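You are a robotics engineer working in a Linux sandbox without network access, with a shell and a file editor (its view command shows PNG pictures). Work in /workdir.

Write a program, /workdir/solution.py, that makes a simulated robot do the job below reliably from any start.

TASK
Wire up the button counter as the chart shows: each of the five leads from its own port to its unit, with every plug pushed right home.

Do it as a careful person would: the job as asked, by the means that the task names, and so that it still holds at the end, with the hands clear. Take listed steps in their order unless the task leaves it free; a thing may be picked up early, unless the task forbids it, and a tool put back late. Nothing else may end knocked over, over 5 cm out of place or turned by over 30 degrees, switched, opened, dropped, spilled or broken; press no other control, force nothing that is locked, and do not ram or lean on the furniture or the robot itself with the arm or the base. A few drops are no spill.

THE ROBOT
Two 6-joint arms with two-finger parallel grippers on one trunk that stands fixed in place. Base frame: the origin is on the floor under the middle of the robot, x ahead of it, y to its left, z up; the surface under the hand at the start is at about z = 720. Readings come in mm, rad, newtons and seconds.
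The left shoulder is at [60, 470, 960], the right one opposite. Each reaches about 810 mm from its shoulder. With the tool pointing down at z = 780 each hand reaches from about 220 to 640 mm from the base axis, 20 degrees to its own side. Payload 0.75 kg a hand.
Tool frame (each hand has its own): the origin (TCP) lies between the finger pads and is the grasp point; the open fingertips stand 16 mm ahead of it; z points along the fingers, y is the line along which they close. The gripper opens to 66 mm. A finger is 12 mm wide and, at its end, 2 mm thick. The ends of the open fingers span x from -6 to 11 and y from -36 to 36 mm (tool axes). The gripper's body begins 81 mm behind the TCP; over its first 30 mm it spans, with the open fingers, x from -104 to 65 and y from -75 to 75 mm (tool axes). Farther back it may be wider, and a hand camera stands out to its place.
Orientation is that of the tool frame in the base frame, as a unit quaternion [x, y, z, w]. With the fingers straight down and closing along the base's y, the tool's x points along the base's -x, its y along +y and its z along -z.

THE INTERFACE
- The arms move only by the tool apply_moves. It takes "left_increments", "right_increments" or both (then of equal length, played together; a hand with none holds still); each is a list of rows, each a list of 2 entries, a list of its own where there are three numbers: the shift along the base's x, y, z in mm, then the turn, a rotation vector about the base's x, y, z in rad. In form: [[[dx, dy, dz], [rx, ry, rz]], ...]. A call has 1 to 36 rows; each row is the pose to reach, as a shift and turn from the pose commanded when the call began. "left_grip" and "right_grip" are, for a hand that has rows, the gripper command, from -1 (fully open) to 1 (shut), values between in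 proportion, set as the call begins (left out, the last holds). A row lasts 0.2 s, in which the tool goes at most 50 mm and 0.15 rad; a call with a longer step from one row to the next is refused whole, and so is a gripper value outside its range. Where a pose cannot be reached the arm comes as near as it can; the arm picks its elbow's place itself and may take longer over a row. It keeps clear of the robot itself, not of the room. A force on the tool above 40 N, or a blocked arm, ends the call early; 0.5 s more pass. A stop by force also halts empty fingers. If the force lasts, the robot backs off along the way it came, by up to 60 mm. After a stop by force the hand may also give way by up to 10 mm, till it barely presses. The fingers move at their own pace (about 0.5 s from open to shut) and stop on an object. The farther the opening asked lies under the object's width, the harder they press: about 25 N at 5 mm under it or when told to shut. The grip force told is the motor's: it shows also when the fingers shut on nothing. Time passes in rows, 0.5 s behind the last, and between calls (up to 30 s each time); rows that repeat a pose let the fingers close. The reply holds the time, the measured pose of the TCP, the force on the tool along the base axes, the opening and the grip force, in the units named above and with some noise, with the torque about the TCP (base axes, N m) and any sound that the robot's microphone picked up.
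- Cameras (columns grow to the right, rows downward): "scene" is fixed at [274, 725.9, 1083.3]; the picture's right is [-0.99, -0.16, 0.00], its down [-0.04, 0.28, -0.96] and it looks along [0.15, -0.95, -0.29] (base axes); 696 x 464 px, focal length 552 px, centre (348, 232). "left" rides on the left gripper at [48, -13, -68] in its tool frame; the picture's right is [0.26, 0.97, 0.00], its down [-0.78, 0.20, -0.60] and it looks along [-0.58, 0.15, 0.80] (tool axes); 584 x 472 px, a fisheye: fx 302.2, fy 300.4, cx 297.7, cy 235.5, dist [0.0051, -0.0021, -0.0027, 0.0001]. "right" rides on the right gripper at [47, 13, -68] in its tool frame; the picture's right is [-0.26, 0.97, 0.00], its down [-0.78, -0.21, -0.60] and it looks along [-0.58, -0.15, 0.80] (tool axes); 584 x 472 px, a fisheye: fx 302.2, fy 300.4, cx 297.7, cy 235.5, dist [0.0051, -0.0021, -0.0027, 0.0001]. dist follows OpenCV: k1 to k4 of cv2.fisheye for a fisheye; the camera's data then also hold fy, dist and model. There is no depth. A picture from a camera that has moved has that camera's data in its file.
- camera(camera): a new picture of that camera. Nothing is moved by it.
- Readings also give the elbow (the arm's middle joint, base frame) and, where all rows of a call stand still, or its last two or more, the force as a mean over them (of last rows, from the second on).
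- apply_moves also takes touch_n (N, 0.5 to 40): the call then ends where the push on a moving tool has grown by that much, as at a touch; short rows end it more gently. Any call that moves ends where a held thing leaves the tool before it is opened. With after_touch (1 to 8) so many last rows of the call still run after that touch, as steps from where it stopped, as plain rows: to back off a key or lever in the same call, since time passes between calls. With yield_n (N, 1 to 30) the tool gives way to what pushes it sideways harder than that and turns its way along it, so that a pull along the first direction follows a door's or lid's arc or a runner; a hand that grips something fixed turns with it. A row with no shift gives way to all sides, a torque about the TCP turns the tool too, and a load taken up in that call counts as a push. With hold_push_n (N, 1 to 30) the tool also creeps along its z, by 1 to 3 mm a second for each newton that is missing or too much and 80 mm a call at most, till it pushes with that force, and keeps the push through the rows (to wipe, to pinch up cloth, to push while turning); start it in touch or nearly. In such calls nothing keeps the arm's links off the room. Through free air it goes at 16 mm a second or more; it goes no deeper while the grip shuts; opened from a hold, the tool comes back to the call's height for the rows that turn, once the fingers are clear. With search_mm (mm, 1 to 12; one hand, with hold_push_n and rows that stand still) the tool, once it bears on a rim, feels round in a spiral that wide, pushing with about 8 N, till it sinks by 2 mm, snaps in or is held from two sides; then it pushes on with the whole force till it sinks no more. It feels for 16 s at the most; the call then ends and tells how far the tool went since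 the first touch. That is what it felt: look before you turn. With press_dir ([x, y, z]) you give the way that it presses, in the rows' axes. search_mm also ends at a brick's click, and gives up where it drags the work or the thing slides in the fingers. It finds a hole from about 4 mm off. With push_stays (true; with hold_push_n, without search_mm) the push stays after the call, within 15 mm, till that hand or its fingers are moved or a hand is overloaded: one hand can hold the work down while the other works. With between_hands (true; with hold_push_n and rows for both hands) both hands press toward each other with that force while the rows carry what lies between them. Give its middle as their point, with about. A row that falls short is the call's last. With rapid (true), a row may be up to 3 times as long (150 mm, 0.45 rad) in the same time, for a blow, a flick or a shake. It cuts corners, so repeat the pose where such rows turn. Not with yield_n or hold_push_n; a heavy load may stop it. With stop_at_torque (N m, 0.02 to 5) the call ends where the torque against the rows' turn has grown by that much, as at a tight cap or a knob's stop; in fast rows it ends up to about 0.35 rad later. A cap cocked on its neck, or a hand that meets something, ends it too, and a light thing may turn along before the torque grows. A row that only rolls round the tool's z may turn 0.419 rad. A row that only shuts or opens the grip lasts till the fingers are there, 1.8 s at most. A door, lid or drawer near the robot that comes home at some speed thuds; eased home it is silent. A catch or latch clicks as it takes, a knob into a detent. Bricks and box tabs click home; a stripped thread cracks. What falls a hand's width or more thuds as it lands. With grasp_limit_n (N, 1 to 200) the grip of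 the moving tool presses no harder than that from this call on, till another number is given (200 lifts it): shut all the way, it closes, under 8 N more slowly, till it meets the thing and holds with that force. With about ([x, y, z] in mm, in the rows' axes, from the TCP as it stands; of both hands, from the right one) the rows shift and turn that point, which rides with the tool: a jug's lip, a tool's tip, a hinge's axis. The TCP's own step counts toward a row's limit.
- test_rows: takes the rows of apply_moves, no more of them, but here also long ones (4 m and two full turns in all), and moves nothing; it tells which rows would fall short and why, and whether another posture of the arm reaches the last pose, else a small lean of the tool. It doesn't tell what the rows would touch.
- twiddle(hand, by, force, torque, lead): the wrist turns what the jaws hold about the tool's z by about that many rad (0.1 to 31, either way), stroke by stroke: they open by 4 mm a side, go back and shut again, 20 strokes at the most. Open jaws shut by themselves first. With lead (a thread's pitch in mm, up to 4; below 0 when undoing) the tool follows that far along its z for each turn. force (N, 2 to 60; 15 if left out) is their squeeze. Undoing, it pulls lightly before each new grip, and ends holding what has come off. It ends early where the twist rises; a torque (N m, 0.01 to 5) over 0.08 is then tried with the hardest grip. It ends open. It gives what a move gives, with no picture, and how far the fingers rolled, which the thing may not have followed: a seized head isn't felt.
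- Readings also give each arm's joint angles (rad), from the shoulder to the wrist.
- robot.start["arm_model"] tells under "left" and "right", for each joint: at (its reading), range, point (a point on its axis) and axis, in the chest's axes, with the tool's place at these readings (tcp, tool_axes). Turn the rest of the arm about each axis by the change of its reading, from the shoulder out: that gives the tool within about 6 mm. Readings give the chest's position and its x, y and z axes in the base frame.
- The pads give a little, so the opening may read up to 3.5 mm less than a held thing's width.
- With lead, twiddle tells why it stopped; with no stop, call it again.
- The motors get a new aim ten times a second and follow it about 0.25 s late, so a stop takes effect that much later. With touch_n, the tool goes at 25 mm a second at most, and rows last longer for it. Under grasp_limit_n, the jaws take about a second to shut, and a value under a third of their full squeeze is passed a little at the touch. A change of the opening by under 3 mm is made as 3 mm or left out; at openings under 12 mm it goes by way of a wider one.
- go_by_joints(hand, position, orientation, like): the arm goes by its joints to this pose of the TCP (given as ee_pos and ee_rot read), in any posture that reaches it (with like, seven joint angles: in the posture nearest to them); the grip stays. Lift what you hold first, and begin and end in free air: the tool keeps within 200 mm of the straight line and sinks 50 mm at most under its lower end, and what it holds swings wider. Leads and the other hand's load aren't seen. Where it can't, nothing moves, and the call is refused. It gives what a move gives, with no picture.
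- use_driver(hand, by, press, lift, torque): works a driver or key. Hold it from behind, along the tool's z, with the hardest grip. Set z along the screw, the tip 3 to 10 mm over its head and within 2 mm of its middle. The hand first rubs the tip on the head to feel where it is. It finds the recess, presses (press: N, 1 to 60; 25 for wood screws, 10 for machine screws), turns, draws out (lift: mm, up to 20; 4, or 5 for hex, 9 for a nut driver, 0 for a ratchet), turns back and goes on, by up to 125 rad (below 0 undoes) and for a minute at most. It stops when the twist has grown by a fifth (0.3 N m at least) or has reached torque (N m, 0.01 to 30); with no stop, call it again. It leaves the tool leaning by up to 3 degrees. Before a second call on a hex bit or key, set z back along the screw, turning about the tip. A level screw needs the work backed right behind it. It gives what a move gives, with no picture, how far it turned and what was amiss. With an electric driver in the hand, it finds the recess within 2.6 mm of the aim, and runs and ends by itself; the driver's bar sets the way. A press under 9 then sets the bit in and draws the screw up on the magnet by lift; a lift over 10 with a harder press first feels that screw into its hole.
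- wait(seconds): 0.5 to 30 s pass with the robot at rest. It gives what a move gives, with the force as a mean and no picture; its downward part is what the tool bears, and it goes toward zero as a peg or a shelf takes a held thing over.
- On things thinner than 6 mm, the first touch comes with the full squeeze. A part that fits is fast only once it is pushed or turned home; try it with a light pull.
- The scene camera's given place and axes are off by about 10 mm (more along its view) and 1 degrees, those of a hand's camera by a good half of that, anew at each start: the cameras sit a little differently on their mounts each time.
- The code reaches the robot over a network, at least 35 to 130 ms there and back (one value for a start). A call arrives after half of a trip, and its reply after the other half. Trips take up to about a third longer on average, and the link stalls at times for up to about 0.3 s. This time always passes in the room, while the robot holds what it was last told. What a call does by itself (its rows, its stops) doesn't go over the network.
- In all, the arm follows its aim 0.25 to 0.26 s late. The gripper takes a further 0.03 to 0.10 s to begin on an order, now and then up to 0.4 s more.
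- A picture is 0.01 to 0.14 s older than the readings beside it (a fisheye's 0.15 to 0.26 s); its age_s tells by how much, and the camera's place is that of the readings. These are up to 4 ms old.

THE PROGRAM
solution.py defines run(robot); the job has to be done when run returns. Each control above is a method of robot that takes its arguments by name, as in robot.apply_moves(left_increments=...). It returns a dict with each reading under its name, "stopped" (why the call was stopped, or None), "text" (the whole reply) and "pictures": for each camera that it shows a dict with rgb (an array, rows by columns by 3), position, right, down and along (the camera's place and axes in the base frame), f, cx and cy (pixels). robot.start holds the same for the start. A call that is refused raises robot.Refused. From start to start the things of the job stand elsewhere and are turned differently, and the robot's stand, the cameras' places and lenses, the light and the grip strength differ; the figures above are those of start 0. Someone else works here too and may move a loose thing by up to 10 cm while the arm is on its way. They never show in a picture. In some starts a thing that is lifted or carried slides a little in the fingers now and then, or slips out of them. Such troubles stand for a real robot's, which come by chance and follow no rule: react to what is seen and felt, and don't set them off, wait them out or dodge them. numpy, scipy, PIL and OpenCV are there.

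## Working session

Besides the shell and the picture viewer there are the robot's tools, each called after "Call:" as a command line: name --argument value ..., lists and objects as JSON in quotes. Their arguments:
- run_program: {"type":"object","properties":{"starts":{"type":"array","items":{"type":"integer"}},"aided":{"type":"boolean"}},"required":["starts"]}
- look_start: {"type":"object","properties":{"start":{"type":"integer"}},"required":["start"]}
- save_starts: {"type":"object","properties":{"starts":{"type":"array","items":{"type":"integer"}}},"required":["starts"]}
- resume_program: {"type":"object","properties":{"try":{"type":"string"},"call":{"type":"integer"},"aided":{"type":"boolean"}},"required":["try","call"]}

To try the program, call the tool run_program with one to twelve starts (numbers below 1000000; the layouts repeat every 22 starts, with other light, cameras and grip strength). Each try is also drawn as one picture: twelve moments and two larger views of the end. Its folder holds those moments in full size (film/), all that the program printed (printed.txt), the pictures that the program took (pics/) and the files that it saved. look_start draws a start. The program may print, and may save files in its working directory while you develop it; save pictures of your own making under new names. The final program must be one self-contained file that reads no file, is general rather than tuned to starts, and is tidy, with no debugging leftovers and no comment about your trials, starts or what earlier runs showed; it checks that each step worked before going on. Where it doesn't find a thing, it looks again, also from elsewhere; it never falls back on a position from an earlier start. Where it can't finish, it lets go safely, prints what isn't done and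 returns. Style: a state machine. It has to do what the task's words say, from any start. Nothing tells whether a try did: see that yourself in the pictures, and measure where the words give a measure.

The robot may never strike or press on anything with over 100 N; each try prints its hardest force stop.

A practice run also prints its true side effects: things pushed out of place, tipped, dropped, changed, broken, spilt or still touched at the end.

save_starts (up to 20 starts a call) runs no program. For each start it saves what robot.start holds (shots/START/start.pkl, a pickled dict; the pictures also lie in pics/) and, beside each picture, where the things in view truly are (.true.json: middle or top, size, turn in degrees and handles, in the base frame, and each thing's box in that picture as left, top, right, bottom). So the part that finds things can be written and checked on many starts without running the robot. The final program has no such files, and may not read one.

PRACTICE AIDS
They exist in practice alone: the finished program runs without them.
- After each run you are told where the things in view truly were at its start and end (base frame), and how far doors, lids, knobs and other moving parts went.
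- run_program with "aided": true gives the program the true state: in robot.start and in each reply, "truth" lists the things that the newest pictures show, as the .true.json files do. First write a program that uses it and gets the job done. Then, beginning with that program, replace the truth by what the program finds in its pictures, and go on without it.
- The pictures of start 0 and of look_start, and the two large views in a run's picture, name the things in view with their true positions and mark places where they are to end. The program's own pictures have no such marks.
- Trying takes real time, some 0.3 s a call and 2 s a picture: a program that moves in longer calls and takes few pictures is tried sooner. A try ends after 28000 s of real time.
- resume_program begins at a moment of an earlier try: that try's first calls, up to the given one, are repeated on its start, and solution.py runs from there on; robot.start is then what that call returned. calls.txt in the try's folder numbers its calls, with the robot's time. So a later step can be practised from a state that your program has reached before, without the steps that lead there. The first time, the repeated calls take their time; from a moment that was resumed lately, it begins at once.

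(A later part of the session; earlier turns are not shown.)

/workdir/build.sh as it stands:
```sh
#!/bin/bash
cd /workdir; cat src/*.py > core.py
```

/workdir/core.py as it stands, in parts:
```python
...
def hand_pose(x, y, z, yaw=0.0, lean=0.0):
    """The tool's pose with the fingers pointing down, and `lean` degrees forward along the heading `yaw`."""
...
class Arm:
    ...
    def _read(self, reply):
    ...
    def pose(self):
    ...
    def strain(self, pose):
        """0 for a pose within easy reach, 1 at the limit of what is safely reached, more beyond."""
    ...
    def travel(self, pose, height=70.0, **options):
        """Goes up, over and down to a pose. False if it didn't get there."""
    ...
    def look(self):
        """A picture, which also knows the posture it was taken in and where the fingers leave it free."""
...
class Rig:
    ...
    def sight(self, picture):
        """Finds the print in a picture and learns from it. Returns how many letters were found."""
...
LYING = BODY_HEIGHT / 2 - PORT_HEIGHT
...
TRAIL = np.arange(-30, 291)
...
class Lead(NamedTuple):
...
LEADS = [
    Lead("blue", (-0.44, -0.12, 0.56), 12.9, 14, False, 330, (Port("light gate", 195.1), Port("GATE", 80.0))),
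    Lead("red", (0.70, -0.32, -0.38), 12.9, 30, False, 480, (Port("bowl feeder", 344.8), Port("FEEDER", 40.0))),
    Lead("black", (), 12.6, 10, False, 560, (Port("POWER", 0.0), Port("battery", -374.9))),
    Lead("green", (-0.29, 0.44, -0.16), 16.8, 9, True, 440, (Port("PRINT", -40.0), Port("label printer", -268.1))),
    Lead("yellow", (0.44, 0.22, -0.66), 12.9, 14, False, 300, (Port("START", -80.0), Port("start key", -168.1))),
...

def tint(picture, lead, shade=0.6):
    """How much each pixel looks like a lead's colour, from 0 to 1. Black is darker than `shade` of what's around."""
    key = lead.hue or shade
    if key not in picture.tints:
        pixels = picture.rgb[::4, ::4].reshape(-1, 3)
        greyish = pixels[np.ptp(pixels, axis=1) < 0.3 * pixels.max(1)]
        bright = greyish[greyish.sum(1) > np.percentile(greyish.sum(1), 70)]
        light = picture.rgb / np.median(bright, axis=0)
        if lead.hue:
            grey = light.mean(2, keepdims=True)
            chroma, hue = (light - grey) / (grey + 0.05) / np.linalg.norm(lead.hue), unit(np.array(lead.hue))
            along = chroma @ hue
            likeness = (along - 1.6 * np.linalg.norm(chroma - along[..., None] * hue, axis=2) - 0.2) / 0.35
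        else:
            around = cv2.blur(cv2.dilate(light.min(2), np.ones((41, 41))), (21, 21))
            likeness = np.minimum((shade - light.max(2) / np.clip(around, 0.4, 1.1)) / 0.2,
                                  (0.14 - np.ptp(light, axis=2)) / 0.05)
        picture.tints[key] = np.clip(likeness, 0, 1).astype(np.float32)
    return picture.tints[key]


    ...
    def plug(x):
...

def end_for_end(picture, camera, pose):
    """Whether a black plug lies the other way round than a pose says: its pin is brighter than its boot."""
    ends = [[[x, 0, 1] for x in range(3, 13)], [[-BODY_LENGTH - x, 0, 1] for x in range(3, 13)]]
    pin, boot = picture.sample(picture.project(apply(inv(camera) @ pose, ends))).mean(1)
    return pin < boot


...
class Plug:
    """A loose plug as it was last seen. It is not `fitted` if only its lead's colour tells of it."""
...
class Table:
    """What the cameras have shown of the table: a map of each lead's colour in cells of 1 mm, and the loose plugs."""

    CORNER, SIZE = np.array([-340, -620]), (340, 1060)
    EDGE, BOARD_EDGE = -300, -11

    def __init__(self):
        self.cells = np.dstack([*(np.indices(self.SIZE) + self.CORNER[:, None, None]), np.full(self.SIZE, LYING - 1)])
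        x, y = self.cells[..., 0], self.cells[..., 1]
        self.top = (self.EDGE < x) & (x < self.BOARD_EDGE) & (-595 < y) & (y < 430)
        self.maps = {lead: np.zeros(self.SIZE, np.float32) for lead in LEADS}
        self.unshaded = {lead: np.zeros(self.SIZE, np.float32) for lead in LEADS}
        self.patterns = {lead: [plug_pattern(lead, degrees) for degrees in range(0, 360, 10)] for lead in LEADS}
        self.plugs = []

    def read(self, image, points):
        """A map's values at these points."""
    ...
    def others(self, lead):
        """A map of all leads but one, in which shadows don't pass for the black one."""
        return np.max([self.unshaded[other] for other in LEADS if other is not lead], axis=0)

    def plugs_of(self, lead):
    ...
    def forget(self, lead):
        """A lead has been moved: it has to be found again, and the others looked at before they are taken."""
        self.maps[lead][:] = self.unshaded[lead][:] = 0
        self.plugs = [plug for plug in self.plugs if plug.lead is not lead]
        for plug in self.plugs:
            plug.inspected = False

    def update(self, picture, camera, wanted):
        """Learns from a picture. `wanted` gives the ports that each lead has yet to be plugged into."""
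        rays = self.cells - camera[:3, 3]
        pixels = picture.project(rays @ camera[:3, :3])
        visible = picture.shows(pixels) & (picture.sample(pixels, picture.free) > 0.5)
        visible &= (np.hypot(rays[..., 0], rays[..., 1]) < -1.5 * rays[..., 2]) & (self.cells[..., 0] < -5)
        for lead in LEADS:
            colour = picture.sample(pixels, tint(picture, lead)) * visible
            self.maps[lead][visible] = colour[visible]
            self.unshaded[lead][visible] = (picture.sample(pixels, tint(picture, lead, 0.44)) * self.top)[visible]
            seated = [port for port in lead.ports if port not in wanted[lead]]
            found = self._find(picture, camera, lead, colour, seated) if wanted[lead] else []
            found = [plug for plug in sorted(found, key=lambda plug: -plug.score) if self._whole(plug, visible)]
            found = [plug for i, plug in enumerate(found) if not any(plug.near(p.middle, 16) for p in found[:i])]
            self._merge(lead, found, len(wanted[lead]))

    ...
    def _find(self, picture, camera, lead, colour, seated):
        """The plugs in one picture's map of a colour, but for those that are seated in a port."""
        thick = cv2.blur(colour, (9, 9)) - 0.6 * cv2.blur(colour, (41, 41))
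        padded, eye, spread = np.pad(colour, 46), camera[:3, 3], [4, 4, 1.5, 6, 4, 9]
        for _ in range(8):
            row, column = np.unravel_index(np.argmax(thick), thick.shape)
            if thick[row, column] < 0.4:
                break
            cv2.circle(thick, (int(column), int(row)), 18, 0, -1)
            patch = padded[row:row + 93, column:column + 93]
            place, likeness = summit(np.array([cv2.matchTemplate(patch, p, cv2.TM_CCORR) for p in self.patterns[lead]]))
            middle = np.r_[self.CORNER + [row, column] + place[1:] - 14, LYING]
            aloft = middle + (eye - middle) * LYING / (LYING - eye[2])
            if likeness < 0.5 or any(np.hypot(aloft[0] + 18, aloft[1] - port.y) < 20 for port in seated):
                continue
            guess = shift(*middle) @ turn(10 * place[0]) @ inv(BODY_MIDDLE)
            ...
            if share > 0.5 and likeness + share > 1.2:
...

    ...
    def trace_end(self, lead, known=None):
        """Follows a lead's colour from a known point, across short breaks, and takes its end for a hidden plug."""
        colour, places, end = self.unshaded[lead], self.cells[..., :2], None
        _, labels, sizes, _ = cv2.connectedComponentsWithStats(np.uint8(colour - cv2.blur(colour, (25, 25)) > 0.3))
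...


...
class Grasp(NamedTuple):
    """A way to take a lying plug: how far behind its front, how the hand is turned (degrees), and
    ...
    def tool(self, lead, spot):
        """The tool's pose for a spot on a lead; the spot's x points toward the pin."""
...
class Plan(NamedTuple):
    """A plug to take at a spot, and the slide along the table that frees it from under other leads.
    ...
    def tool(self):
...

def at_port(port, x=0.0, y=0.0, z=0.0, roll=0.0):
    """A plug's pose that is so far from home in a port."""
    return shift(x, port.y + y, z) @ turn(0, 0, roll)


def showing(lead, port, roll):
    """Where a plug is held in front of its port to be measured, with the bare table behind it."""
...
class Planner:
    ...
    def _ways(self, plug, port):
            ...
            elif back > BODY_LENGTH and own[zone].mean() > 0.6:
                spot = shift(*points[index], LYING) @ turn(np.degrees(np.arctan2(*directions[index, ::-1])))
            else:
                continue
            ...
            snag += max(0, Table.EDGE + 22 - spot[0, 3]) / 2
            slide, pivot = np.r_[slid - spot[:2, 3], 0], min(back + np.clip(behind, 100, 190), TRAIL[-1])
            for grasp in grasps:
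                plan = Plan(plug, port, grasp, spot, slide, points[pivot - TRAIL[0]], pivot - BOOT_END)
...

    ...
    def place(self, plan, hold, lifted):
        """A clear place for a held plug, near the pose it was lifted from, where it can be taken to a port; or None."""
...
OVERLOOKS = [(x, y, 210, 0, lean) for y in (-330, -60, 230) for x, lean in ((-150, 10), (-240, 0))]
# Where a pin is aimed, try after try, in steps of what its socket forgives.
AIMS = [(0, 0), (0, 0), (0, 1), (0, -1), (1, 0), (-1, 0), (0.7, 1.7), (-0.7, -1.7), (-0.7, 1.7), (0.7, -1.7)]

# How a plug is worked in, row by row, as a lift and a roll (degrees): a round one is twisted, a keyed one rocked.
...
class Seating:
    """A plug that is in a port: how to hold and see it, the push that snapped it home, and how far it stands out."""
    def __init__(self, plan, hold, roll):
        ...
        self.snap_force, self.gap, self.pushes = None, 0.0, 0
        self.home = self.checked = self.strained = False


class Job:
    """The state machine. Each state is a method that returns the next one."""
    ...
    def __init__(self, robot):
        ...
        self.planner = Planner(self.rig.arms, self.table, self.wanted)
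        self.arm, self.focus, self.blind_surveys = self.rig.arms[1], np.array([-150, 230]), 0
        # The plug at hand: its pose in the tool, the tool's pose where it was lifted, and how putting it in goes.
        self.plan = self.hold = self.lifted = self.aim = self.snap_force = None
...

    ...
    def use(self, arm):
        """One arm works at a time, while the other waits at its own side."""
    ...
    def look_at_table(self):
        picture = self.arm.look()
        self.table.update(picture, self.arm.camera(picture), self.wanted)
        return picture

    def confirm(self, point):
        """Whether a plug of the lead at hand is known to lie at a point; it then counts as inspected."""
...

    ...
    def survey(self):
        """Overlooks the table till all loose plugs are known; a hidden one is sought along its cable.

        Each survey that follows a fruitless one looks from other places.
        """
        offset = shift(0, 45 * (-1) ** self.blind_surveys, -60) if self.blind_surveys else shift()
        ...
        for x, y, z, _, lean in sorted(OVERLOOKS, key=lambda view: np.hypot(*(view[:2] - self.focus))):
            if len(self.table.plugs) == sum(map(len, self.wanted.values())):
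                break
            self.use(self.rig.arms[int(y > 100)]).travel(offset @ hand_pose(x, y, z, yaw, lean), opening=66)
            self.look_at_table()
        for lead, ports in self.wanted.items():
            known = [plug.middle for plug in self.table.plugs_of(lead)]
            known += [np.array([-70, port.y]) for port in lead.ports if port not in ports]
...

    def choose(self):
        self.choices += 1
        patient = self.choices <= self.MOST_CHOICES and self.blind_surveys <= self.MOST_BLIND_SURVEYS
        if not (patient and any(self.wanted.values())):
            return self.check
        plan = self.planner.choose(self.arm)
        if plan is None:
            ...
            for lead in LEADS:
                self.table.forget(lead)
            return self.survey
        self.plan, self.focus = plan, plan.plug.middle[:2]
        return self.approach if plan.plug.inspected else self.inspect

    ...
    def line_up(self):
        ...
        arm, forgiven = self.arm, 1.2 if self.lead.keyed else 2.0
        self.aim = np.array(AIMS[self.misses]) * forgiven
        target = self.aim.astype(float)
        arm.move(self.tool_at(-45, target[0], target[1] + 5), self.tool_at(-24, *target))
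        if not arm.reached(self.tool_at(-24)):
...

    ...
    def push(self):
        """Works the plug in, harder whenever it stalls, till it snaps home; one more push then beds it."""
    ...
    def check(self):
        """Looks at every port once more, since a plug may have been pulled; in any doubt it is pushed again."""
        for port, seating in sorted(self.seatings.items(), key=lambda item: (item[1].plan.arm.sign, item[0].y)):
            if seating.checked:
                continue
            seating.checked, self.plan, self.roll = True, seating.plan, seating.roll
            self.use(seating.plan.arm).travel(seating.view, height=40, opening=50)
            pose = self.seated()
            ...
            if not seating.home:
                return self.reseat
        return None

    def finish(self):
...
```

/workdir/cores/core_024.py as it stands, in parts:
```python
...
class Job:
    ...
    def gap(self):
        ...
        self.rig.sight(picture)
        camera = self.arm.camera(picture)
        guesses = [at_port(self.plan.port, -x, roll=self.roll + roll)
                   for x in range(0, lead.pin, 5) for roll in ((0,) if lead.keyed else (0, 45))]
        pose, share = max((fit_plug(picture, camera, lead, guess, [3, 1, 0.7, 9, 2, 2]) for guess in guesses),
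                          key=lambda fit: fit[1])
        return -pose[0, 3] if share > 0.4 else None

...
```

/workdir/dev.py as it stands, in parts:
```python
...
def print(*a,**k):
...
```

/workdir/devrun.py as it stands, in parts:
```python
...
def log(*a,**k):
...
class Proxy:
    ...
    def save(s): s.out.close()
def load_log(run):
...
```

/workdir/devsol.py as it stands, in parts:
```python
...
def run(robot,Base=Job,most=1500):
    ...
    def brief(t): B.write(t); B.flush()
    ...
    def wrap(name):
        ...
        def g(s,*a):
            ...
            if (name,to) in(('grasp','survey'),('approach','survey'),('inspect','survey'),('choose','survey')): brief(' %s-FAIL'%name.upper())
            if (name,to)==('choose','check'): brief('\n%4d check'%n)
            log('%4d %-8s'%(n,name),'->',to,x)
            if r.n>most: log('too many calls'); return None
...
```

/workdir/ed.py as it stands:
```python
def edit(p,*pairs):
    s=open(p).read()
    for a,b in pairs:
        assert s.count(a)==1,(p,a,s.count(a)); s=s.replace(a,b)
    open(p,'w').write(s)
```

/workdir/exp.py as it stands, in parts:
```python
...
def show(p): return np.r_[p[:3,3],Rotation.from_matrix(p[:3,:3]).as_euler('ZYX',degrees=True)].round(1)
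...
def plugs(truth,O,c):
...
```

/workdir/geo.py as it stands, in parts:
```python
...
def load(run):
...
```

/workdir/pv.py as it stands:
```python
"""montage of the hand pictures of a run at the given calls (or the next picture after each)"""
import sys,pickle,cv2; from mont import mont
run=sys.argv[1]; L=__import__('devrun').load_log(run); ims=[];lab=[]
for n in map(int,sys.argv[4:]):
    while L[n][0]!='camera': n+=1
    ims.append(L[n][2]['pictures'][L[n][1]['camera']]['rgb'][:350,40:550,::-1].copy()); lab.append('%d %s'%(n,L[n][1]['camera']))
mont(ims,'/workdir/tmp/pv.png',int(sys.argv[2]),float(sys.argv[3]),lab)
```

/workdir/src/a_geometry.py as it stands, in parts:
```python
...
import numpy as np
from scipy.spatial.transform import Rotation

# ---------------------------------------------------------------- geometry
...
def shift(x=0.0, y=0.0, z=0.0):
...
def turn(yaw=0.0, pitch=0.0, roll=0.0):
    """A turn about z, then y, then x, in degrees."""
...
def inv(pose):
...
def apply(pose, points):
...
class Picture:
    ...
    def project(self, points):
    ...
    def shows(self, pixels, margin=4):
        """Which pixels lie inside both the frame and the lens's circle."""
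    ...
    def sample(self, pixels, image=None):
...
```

```bash
cd /workdir && python - <<'E'
from ed import edit
edit('src/a_geometry.py',("from scipy.spatial.transform import Rotation\n","from scipy.ndimage import distance_transform_edt\nfrom scipy.spatial.transform import Rotation\n"))
edit('src/d_plugs.py',
('''def end_for_end(''','''def vacant(picture, camera, lead, port):
    """Whether a picture plainly shows that no plug of a lead stands in a port."""
    pixels = picture.project(apply(inv(camera) @ at_port(port), [[[-back, 0, 0] for back in range(8, 30, 3)]]))
    in_view = picture.shows(pixels).all() and picture.sample(pixels, picture.free).min() > 0.5
    return in_view and picture.sample(pixels, tint(picture, lead)).mean() < 0.3


def end_for_end('''),
('''def tint(picture''','''def at_port(port, x=0.0, y=0.0, z=0.0, roll=0.0):
    """A plug's pose that is so far from home in a port."""
    return shift(x, port.y + y, z) @ turn(0, 0, roll)


def tint(picture'''),
('''    """What the cameras have shown of the table: a map of each lead's colour in cells of 1 mm, and the loose plugs."""
''','''    """What the cameras have shown of the table: a map of each lead's colour in cells of 1 mm, and the loose plugs.

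    The leads are taken to lie on the table, unless their heights have been `measured` since anything last moved.
    """
'''),
('''        self.cells = np.dstack([*(np.indices(self.SIZE) + self.CORNER[:, None, None]), np.full(self.SIZE, LYING - 1)])
        x, y = self.cells[..., 0], self.cells[..., 1]
''','''        x, y = np.indices(self.SIZE) + self.CORNER[:, None, None]
        self.cells, self.flat = np.dstack([x, y]), np.full(self.SIZE, LYING - 1, np.float32)
        self.heights, self.measured = dict.fromkeys(LEADS, self.flat), False
'''),
('''        """A map of all leads but one, in which shadows don't pass for the black one."""
        return np.max([self.unshaded[other] for other in LEADS if other is not lead], axis=0)
''','''        """A map of the other leads where they aren't far below this one. Shadows don't pass for the black one."""
        return np.max([self.unshaded[other] * (self.heights[other] > self.heights[lead] - 20)
                       for other in LEADS if other is not lead], axis=0)

    def height(self, lead, point):
        return float(self.read(self.heights[lead], np.array([point]))[0])
'''),
('''        self.maps[lead][:] = self.unshaded[lead][:] = 0
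''','''        self.maps[lead][:] = self.unshaded[lead][:] = 0
        self.heights, self.measured = dict.fromkeys(LEADS, self.flat), False
'''),
('''    def update(self, picture, camera, wanted):
        """Learns from a picture. `wanted` gives the ports that each lead has yet to be plugged into."""
        rays = self.cells - camera[:3, 3]
        pixels = picture.project(rays @ camera[:3, :3])
        visible = picture.shows(pixels) & (picture.sample(pixels, picture.free) > 0.5)
        visible &= (np.hypot(rays[..., 0], rays[..., 1]) < -1.5 * rays[..., 2]) & (self.cells[..., 0] < -5)
        for lead in LEADS:
''','''    def _locate(self, picture, heights):
        """Where the cells show in a picture if they are at these heights, and which of them are in good view."""
        camera = picture.arm.camera(picture)
        rays = np.dstack([self.cells, heights]) - camera[:3, 3]
        pixels = picture.project(rays @ camera[:3, :3])
        visible = picture.shows(pixels) & (picture.sample(pixels, picture.free) > 0.5)
        return pixels, visible & (np.hypot(rays[..., 0], rays[..., 1]) < -1.5 * rays[..., 2]) & (self.cells[..., 0] < -5)

    def measure_heights(self, pictures):
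        """Finds how high each lead hangs: at that height, pictures from several places agree on its colour."""
        tints = [np.dstack([cv2.dilate(tint(picture, lead, 0.44), np.ones((3, 3))) for lead in LEADS])
                 for picture in pictures]
        weights, moments = np.zeros((2, *self.SIZE, len(LEADS)), np.float32)
        for z in range(-70, 36, 4):
            views = [self._locate(picture, np.full(self.SIZE, z)) for picture in pictures]
            agreed = np.min([np.where(visible[..., None], picture.sample(pixels, colours), 1)
                             for picture, colours, (pixels, visible) in zip(pictures, tints, views)], axis=0)
            agreed = agreed ** 2 * (self.top & (sum(visible for _, visible in views) > 2))[..., None]
            weights, moments = weights + agreed, moments + z * agreed
        weights, moments = cv2.blur(weights, (9, 9)), cv2.blur(moments, (9, 9))
        for lead, weight, moment in zip(LEADS, np.moveaxis(weights, 2, 0), np.moveaxis(moments, 2, 0)):
            nearest = tuple(distance_transform_edt(weight < 0.8, return_distances=False, return_indices=True))
            heights = cv2.blur((moment / np.maximum(weight, 0.8))[nearest], (9, 9))
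            self.heights[lead] = np.where((heights > LYING + 5) & (weight.max() >= 0.8), heights, self.flat)
        self.measured = True

    def update(self, picture, wanted):
        """Learns from a picture. `wanted` gives the ports that each lead has yet to be plugged into."""
        camera = picture.arm.camera(picture)
        for lead in LEADS:
            pixels, visible = self._locate(picture, self.heights[lead])
'''),
('''            middle = np.r_[self.CORNER + [row, column] + place[1:] - 14, LYING]
            aloft = middle + (eye - middle) * LYING / (LYING - eye[2])
''','''            middle = np.r_[self.CORNER + [row, column] + place[1:] - 14, self.heights[lead][row, column] + 1]
            aloft = middle + (eye - middle) * middle[2] / (middle[2] - eye[2])
'''),
("colour, places, end = self.unshaded[lead], self.cells[..., :2], None","colour, places, end = self.unshaded[lead], self.cells, None"),
)
edit('src/e_plan.py',
('''def at_port(port, x=0.0, y=0.0, z=0.0, roll=0.0):
    """A plug's pose that is so far from home in a port."""
    return shift(x, port.y + y, z) @ turn(0, 0, roll)


''',''),
('''                spot = shift(*points[index], LYING) @ turn(np.degrees(np.arctan2(*directions[index, ::-1])))
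''','''                height = max(LYING, self.table.height(plug.lead, points[index]) - 3)
                spot = shift(*points[index], height) @ turn(np.degrees(np.arctan2(*directions[index, ::-1])))
'''),
('''            slide, pivot = np.r_[slid - spot[:2, 3], 0], min(back + np.clip(behind, 100, 190), TRAIL[-1])
''','''            slide = np.r_[slid - spot[:2, 3], 25 * (spot[2, 3] > LYING + 12)]
            pivot = min(back + np.clip(behind, 100, 190), TRAIL[-1])
'''),
)
edit('src/f_job.py',
("        self.table.update(picture, self.arm.camera(picture), self.wanted)\n","        self.table.update(picture, self.wanted)\n"),
)
E
./build.sh; cat runs/028_start18/solution.py | head -30
cat > devres.py <<'E'
"""a Job that goes on from a resumed moment, with the calibration of a logged run of the same start"""
import sys; sys.path.insert(0,'/workdir')
from core import *
from devrun import *
def calibrated(j,run):
    L=load_log(run); k=0
    for name,kw,rep in L[1:]:
        if name=='camera':
            a=j.rig.arms[kw['camera']=='left']; a.width=66
            live=j.rig.robot; j.rig.robot=type('R',(),{'camera':lambda s,camera:rep})()
            j.rig.sight(a.look()); j.rig.robot=live; k+=1
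            if k==12: break
        else:
            for a in j.rig.arms: a._read(rep)
def first_start(run):
    with open(f'/workdir/runs/{run}/log.pkl','rb') as f: return pickle.load(f)[2]
def seat_all(j,but=()):
    for lead in LEADS:
        for port in lead.ports:
            if port.name in but: continue
            arm=j.rig.arms[int(port.y>100)]; g=Grasp(15,26,0,0,0.7); plug=Plug(lead,shift(-100,0,LYING),1)
            plan=Plan(plug,port,g,shift(-115,0,LYING),np.zeros(3),np.zeros(2),100,arm,True)
            s=j.seatings[port]=Seating(plan,inv(g.tool(lead,shift(-15))),0); s.home=True; s.snap_force=13.; s.pushes=1
            j.wanted[lead].remove(port)
E
cat > solution.py <<'E'
import sys; sys.path.insert(0,'/workdir')
from devres import *
def run(robot):
    r=Proxy(robot); now=r.start; r.start=first_start('033_start227'); j=Job(r); calibrated(j,'033_start227')
    for a in j.rig.arms: a._read(now)
    j.arm=j.rig.arms[0]; log([a.pose[:3,3] for a in j.rig.arms])
    for x,y,z,_,lean in OVERLOOKS:
        j.use(j.rig.arms[int(y>100)]).travel(hand_pose(x,y,z,0,lean),opening=66); j.arm.look()
    j.use(j.rig.arms[0])
    for x,y,lean in ((-90,-30,10),(-90,90,10),(-190,90,10),(-190,-30,10)):
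        j.arm.travel(hand_pose(x,y,130,0,lean),opening=66); log(j.arm.strain(hand_pose(x,y,130,0,lean)),j.rig.sight(j.arm.look()))
    r.save()
E
```

```text
import sys; sys.path.insert(0,'/workdir')
import numpy as np
from devrun import load_log
def run(robot):
    k=load_log('027_start18')[484][1]; rows=k['right_increments']; print(np.round(np.array(rows).reshape(-1,6),2))
    robot.camera(camera='right'); last=np.zeros(6)
    for row in np.array(rows).reshape(-1,6)[:4]:
      for i in range(2):
        d=(row-last)/2
        r=robot.apply_moves(right_increments=[[d[:3].tolist(),d[3:].tolist()]]*3)
        print(r['right_ee_pos'],r['right_force'],r['right_torque'],r['right_grip_width'],r['stopped'])
      last=row; robot.camera(camera='right')
    robot.camera(camera='scene')
```

Call:
resume_program --try "032_start227" --call 838 --aided true

```text
start 227: the program ran to its end; ended at 1297 s after 22 calls; force stops 0; side effects: none; picture: runs/035_start227/film.png
truly, at the start (base frame, mm): blue lead middle [447.0, 65.0, 722.0]; blue plug middle [451.0, 251.0, 726.0], turned -1.0 degrees; blue plug middle [443.0, -121.0, 726.0], turned 178.0 degrees; red lead middle [423.0, -22.0, 723.0]; red plug middle [416.0, 251.0, 726.0], turned 3.0 degrees; red plug middle [408.0, -295.0, 726.0], turned 177.0 degrees; black lead middle [427.0, -228.0, 722.0]; black plug middle [398.0, 73.0, 726.0], turned 5.0 degrees; black plug middle [444.0, -530.0, 726.0], turned -176.0 degrees; green lead middle [465.0, -183.0, 723.0]; green plug middle [507.0, 56.0, 726.0], turned -7.0 degrees; green plug middle [423.0, -422.0, 726.0], turned 166.0 degrees; yellow lead middle [501.0, -230.0, 723.0]; yellow plug middle [475.0, -56.0, 727.0], turned 14.0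 degrees; yellow plug middle [516.0, -405.0, 726.0], turned -174.0 degrees; new sieve middle [387.0, 390.0, 733.0], turned -90.0 degrees
truly, at the end (base frame, mm): blue lead middle [465.0, -1.0, 747.0]; blue plug middle [533.0, 95.0, 766.0], turned -97.0 degrees; blue plug middle [533.0, -20.0, 766.0], turned -90.0 degrees; red lead middle [468.0, 53.0, 742.0]; red plug middle [541.0, 245.0, 766.0], turned -90.0 degrees; red plug middle [541.0, -60.0, 766.0], turned 89.0 degrees; black lead middle [446.0, -243.0, 734.0]; black plug middle [530.0, -100.0, 766.0], turned -91.0 degrees; black plug middle [531.0, -475.0, 766.0], turned -90.0 degrees; green lead middle [449.0, -205.0, 754.0]; green plug middle [459.0, -55.0, 742.0], turned -93.0 degrees; green plug middle [530.0, -368.0, 766.0], turned -90.0 degrees; yellow lead middle [438.0, -225.0, 744.0]; yellow plug middle [533.0, -180.0, 766.0], turned -90.0 degrees; yellow plug middle [533.0, -268.0, 766.0], turned -90.0 degrees; new sieve middle [387.0, 390.0, 733.0], turned -90.0 degrees
```

```bash
cd /workdir && cat runs/035_start227/log.txt; python pv.py 035_start227 2 1.2 16 18 20 22
```

```text
[array([-150.5 ,  -60.8 ,  211.36]), array([-201.86,  472.77,  172.54])]
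0.0017324952342359764 30
1.2468242135604346 26
0.13173147449379266 25
7.558516146388525e-05 34
```

View /workdir/tmp/pv.png

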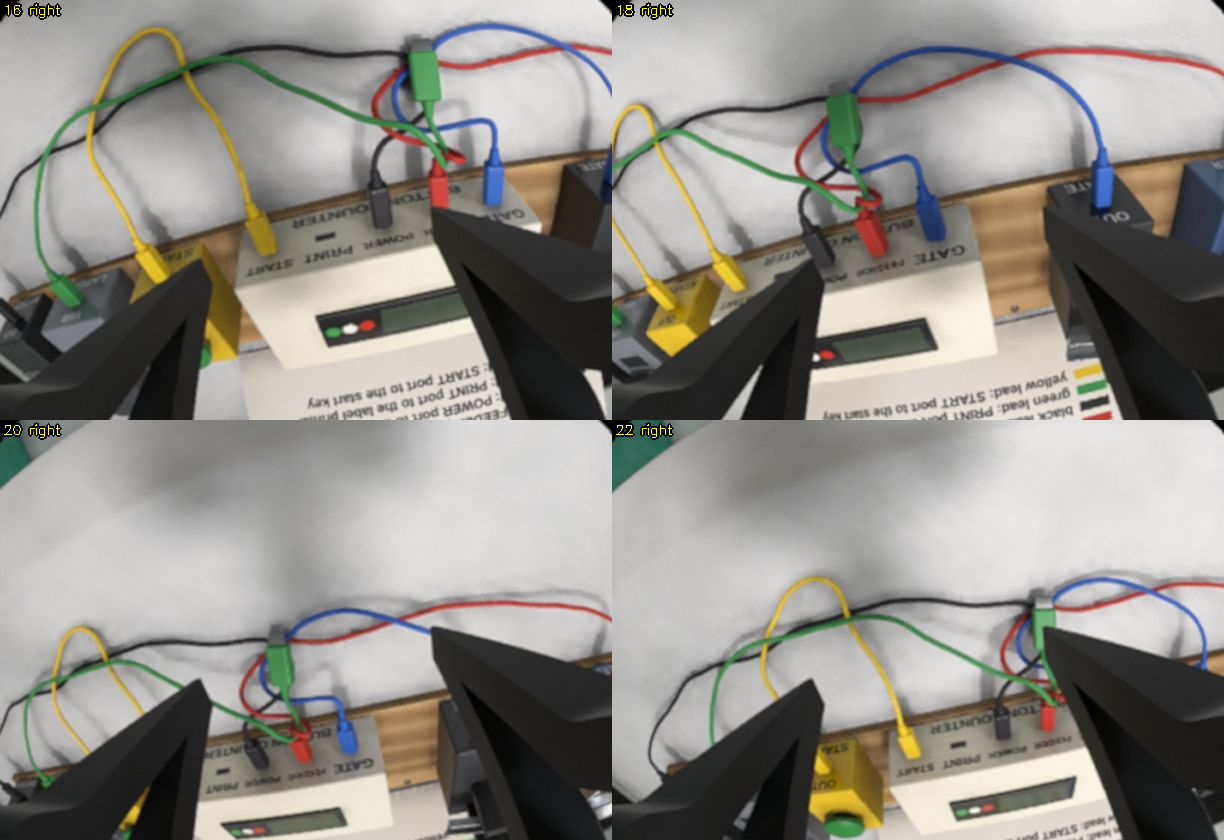

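```bash
cd /workdir && cat > theight.py <<'E'
from devres import *
import time,copy
from exp import show
run=sys.argv[1]; L=load_log(run)
class R:
    start=first_start('033_start227')
    def camera(s,camera): return s.rep
r=R(); j=Job(r); calibrated(j,'033_start227'); P=[]
for name,kw,rep in L[1:]:
    if name=='camera': r.rep=rep; P.append(j.rig.arms[kw['camera']=='left'].look())
    else:
        for a in j.rig.arms: a._read(rep)
seat_all(j,['PRINT'])
def draw(t):
    im=np.zeros((*t.SIZE,3)); C={'blue':(255,80,0),'red':(0,0,255),'black':(200,200,200),'green':(0,255,0),'yellow':(0,255,255)}
    H=np.zeros((*t.SIZE,3),np.uint8)
    for l in LEADS:
        m=t.unshaded[l][...,None]; im=im*(1-m)+m*np.array(C[l.colour])
        h=cv2.applyColorMap(np.uint8(np.clip((t.heights[l]+45)/65*255,0,255)),cv2.COLORMAP_JET); H=np.where(m>0.5,h,H)
    return np.hstack([np.uint8(im)[130:,150:880][::-1,::-1],H[130:,150:880][::-1,::-1]])
out=[]
for name,S in (('flat',None),('over',P[:6]),('close',P[6:]),('all',P)):
    t=Table(); t0=time.time()
    if S: t.measure_heights(S)
    dt=time.time()-t0
    for p in (S or P[:6]): t.update(p,j.wanted)
    print(name,'%.1f s'%dt,[(show(p.pose),round(p.score,2)) for p in t.plugs])
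    t.plugs=[]; t.trace_end(LEADS[3],np.array([-70,-268.])); print('   end',[show(p.pose) for p in t.plugs])
    out.append(draw(t))
cv2.imwrite('tmp/h.png',np.vstack(out))
print([(t['centre'],t['yaw'],t['tilt']) for t in L[-1][2]['truth'] if t['name']=='green plug'])
E
python theight.py 035_start227
```

```text
flat 0.0 s [(array([-99.8,  46.5, -39.6, 162.9,   3.6, -11.7]), 1.68)]
   end [array([-102.4,   42. ,  -39.5, -159.8,    0. ,    0. ])]
over 7.7 s [(array([-104.5,   53. ,  -27.8,  162.7,    2. ,   -9.5]), 1.65)]
   end [array([-105.1,   54.3,  -39.5,  138.9,    0. ,    0. ])]
close 5.7 s [(array([-110.5,   51.4,  -13.1,  169.4,   -1. ,   -0.2]), 1.81)]
   end [array([-21.9,  41.6, -39.5,  21.1,   0. ,   0. ])]
all 13.1 s [(array([-102.5,   48.4,  -24.1,  170.2,    1.6,   -3.3]), 1.71)]
   end [array([-103.1,   41.7,  -39.5, -137.7,    0. ,    0. ])]
[([459.0, -55.0, 742.0], -93.0, 68), ([530.0, -368.0, 766.0], -90.0, 90)]
```

View /workdir/tmp/h.png

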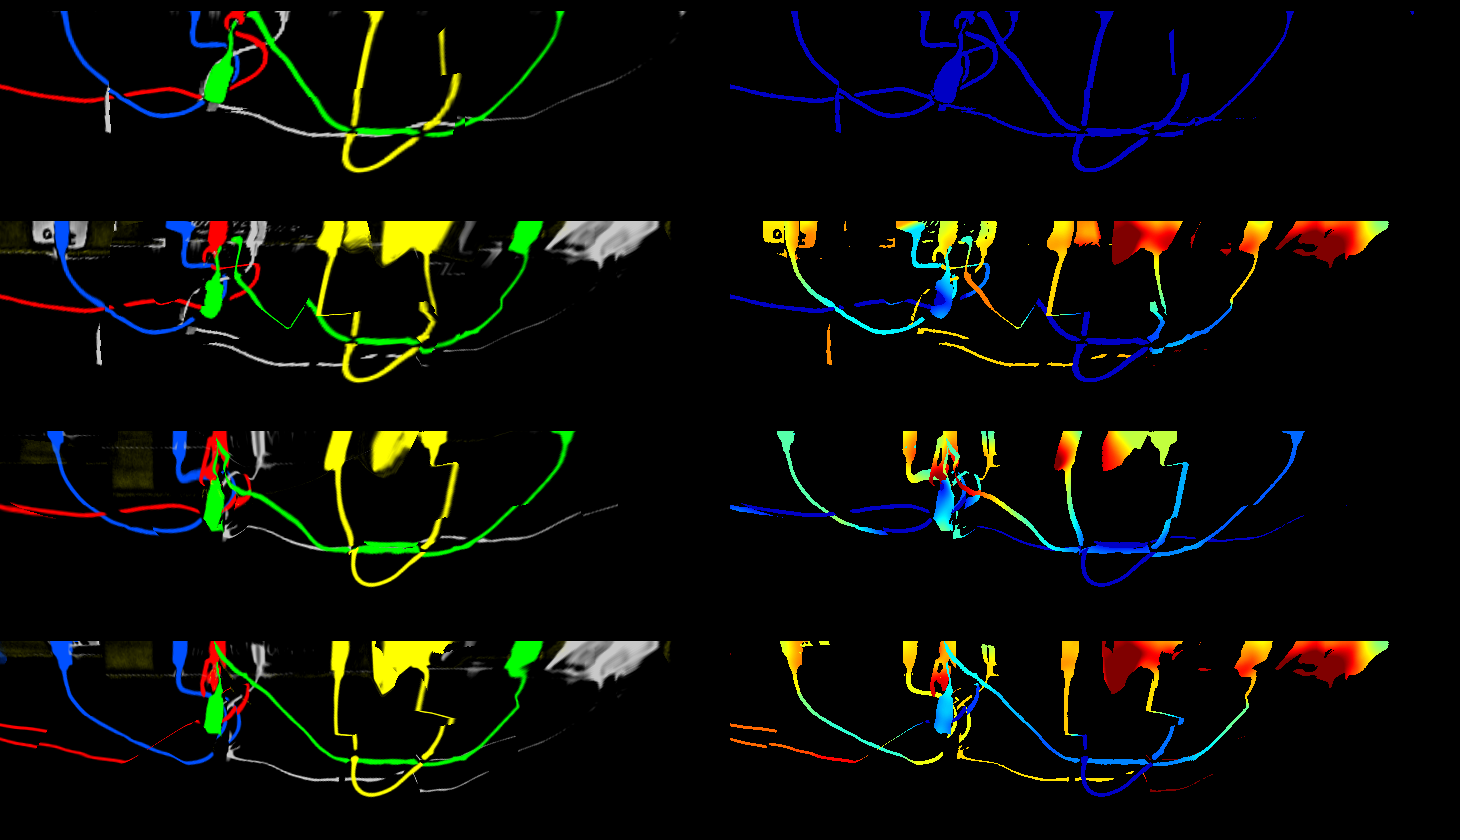

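```bash
cd /workdir && cp core.py cores/core_heights.py && python - <<'E'
import re
# restore the sources from the last working build
t=open('cores/core_033.py').read()
marks=[m.start() for m in re.finditer(r'\n\n# -{64} (the board|the arms|the leads|choosing|the job)',t)]
cuts=[0]+marks+[len(t)]
for name,a,b in zip('a_geometry b_board c_arm d_plugs e_plan f_job'.split(),cuts,cuts[1:]): open('src/%s.py'%name,'w').write(t[a:b])
E
./build.sh && cmp core.py cores/core_033.py && python - <<'E'
from ed import edit
edit('src/d_plugs.py',
('''def end_for_end(''','''def vacant(picture, camera, lead, port):
    """Whether a picture plainly shows that no plug of a lead stands in a port."""
    pixels = picture.project(apply(inv(camera) @ at_port(port), [[[-back, 0, 0] for back in range(8, 30, 3)]]))
    in_view = picture.shows(pixels).all() and picture.sample(pixels, picture.free).min() > 0.5
    return in_view and picture.sample(pixels, tint(picture, lead)).mean() < 0.3


def end_for_end('''),
('''def tint(picture''','''def at_port(port, x=0.0, y=0.0, z=0.0, roll=0.0):
    """A plug's pose that is so far from home in a port."""
    return shift(x, port.y + y, z) @ turn(0, 0, roll)


def tint(picture'''))
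edit('src/e_plan.py',
('''def at_port(port, x=0.0, y=0.0, z=0.0, roll=0.0):
    """A plug's pose that is so far from home in a port."""
    return shift(x, port.y + y, z) @ turn(0, 0, roll)


''',''))
edit('src/f_job.py',
('''AIMS = [(0, 0), (0, 0), (0, 1), (0, -1), (1, 0), (-1, 0), (0.7, 1.7), (-0.7, -1.7), (-0.7, 1.7), (0.7, -1.7)]
''','''AIMS = [(0, 0), (0, 0), (0, -1), (0, 1), (1, 0), (-1, 0), (0.7, 1.7), (-0.7, -1.7), (-0.7, 1.7), (0.7, -1.7)]
# How far a pin's tip rises when the soft joints begin to push.
TIP_RISE = 1.2
'''),
("        self.aim = np.array(AIMS[self.misses]) * forgiven\n        target = self.aim.astype(float)\n","        target = self.aim = np.array(AIMS[self.misses]) * forgiven - [0, TIP_RISE]\n"),
("self.home = self.checked = self.strained = False","self.home = self.checked = self.strained = self.missed = False"),
('''        self.table.update(picture, self.arm.camera(picture), self.wanted)
        return picture
''','''        camera = self.arm.camera(picture)
        self.table.update(picture, camera, self.wanted)
        for port, seating in self.seatings.items():
            seating.missed |= not seating.checked and vacant(picture, camera, seating.plan.plug.lead, port)
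        return picture
'''),
('''    def confirm(self, point):''','''    def unfinished(self):
        """Whether a port is still empty, and it is worth going on."""
        patient = self.choices <= self.MOST_CHOICES and self.blind_surveys <= self.MOST_BLIND_SURVEYS
        return patient and any(self.wanted.values())

    def confirm(self, point):'''),
('''        patient = self.choices <= self.MOST_CHOICES and self.blind_surveys <= self.MOST_BLIND_SURVEYS
        if not (patient and any(self.wanted.values())):
            return self.check
''','''        if not self.unfinished() or any(seating.missed for seating in self.seatings.values()):
            return self.check
'''),
('''        """Looks at every port once more, since a plug may have been pulled; in any doubt it is pushed again."""
''','''        """Looks at a port whose plug was missed in a picture, and at the end at all; in any doubt it pushes again."""
'''),
('''            if seating.checked:
                continue
            seating.checked, self.plan, self.roll = True, seating.plan, seating.roll
''','''            if seating.checked or self.unfinished() and not seating.missed:
                continue
            seating.checked, seating.missed, self.plan, self.roll = True, False, seating.plan, seating.roll
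'''),
('''                return self.reseat
        return None
''','''                return self.reseat
        return self.survey if self.unfinished() else None
'''),
('''            if len(self.table.plugs) == sum(map(len, self.wanted.values())):
                break
''','''            if not self.stirred and len(self.table.plugs) == sum(map(len, self.wanted.values())):
                break
'''),
('''hand_pose(x, y, z, yaw, lean), opening=66)
            self.look_at_table()
''','''hand_pose(x, y, z, yaw, lean), opening=66)
            self.look_at_table()
            self.stirred = False
'''),
('''        self.table.forget(lead)
        return self.lift
''','''        self.table.forget(lead)
        self.stirred = True
        return self.lift
'''),
('''        self.arm, self.focus, self.blind_surveys = self.rig.arms[1], np.array([-150, 230]), 0
''','''        self.arm, self.focus, self.blind_surveys, self.stirred = self.rig.arms[1], np.array([-150, 230]), 0, False
'''),
('''        """Overlooks the table till all loose plugs are known; a hidden one is sought along its cable.

        Each survey that follows a fruitless one looks from other places.
''','''        """Overlooks the table till all loose plugs are known, and at least once after the leads were `stirred`.

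        A hidden plug is sought along its cable. Each survey that follows a fruitless one looks from other places.
'''),
)
E
./build.sh; awk 'length>120' core.py; grep -n "self.aim" core.py
```

```text
1315:        self.plan = self.hold = self.lifted = self.aim = self.snap_force = None
1568:        target = self.aim = np.array(AIMS[self.misses]) * forgiven - [0, TIP_RISE]
1576:            miss = self.tip()[1:] - self.aim
1586:            depth = self.press(force, force < 8 or force == 8 and self.lead.keyed, self.aim)
```

```bash
cd /workdir && cp core.py cores/core_036.py && printf "import sys; sys.path.insert(0,'/workdir')\nfrom devsol import run\n" > solution.py && python - <<'E'
from ed import edit
edit('devsol.py',("if (name,to)==('choose','check'): brief('\\n%4d check'%n)","if (name,to)==('choose','check'): brief('\\n%4d check%s'%(n,' MISSED-FAIL %s'%[p.name for p,g in s.seatings.items() if g.missed] if s.unfinished() else ''))"))
E
df -h /workdir | tail -1; du -sh runs/033_start221
```

```text
/dev/vda        252G  2.6G   79G   4% /
161M	runs/033_start221
```

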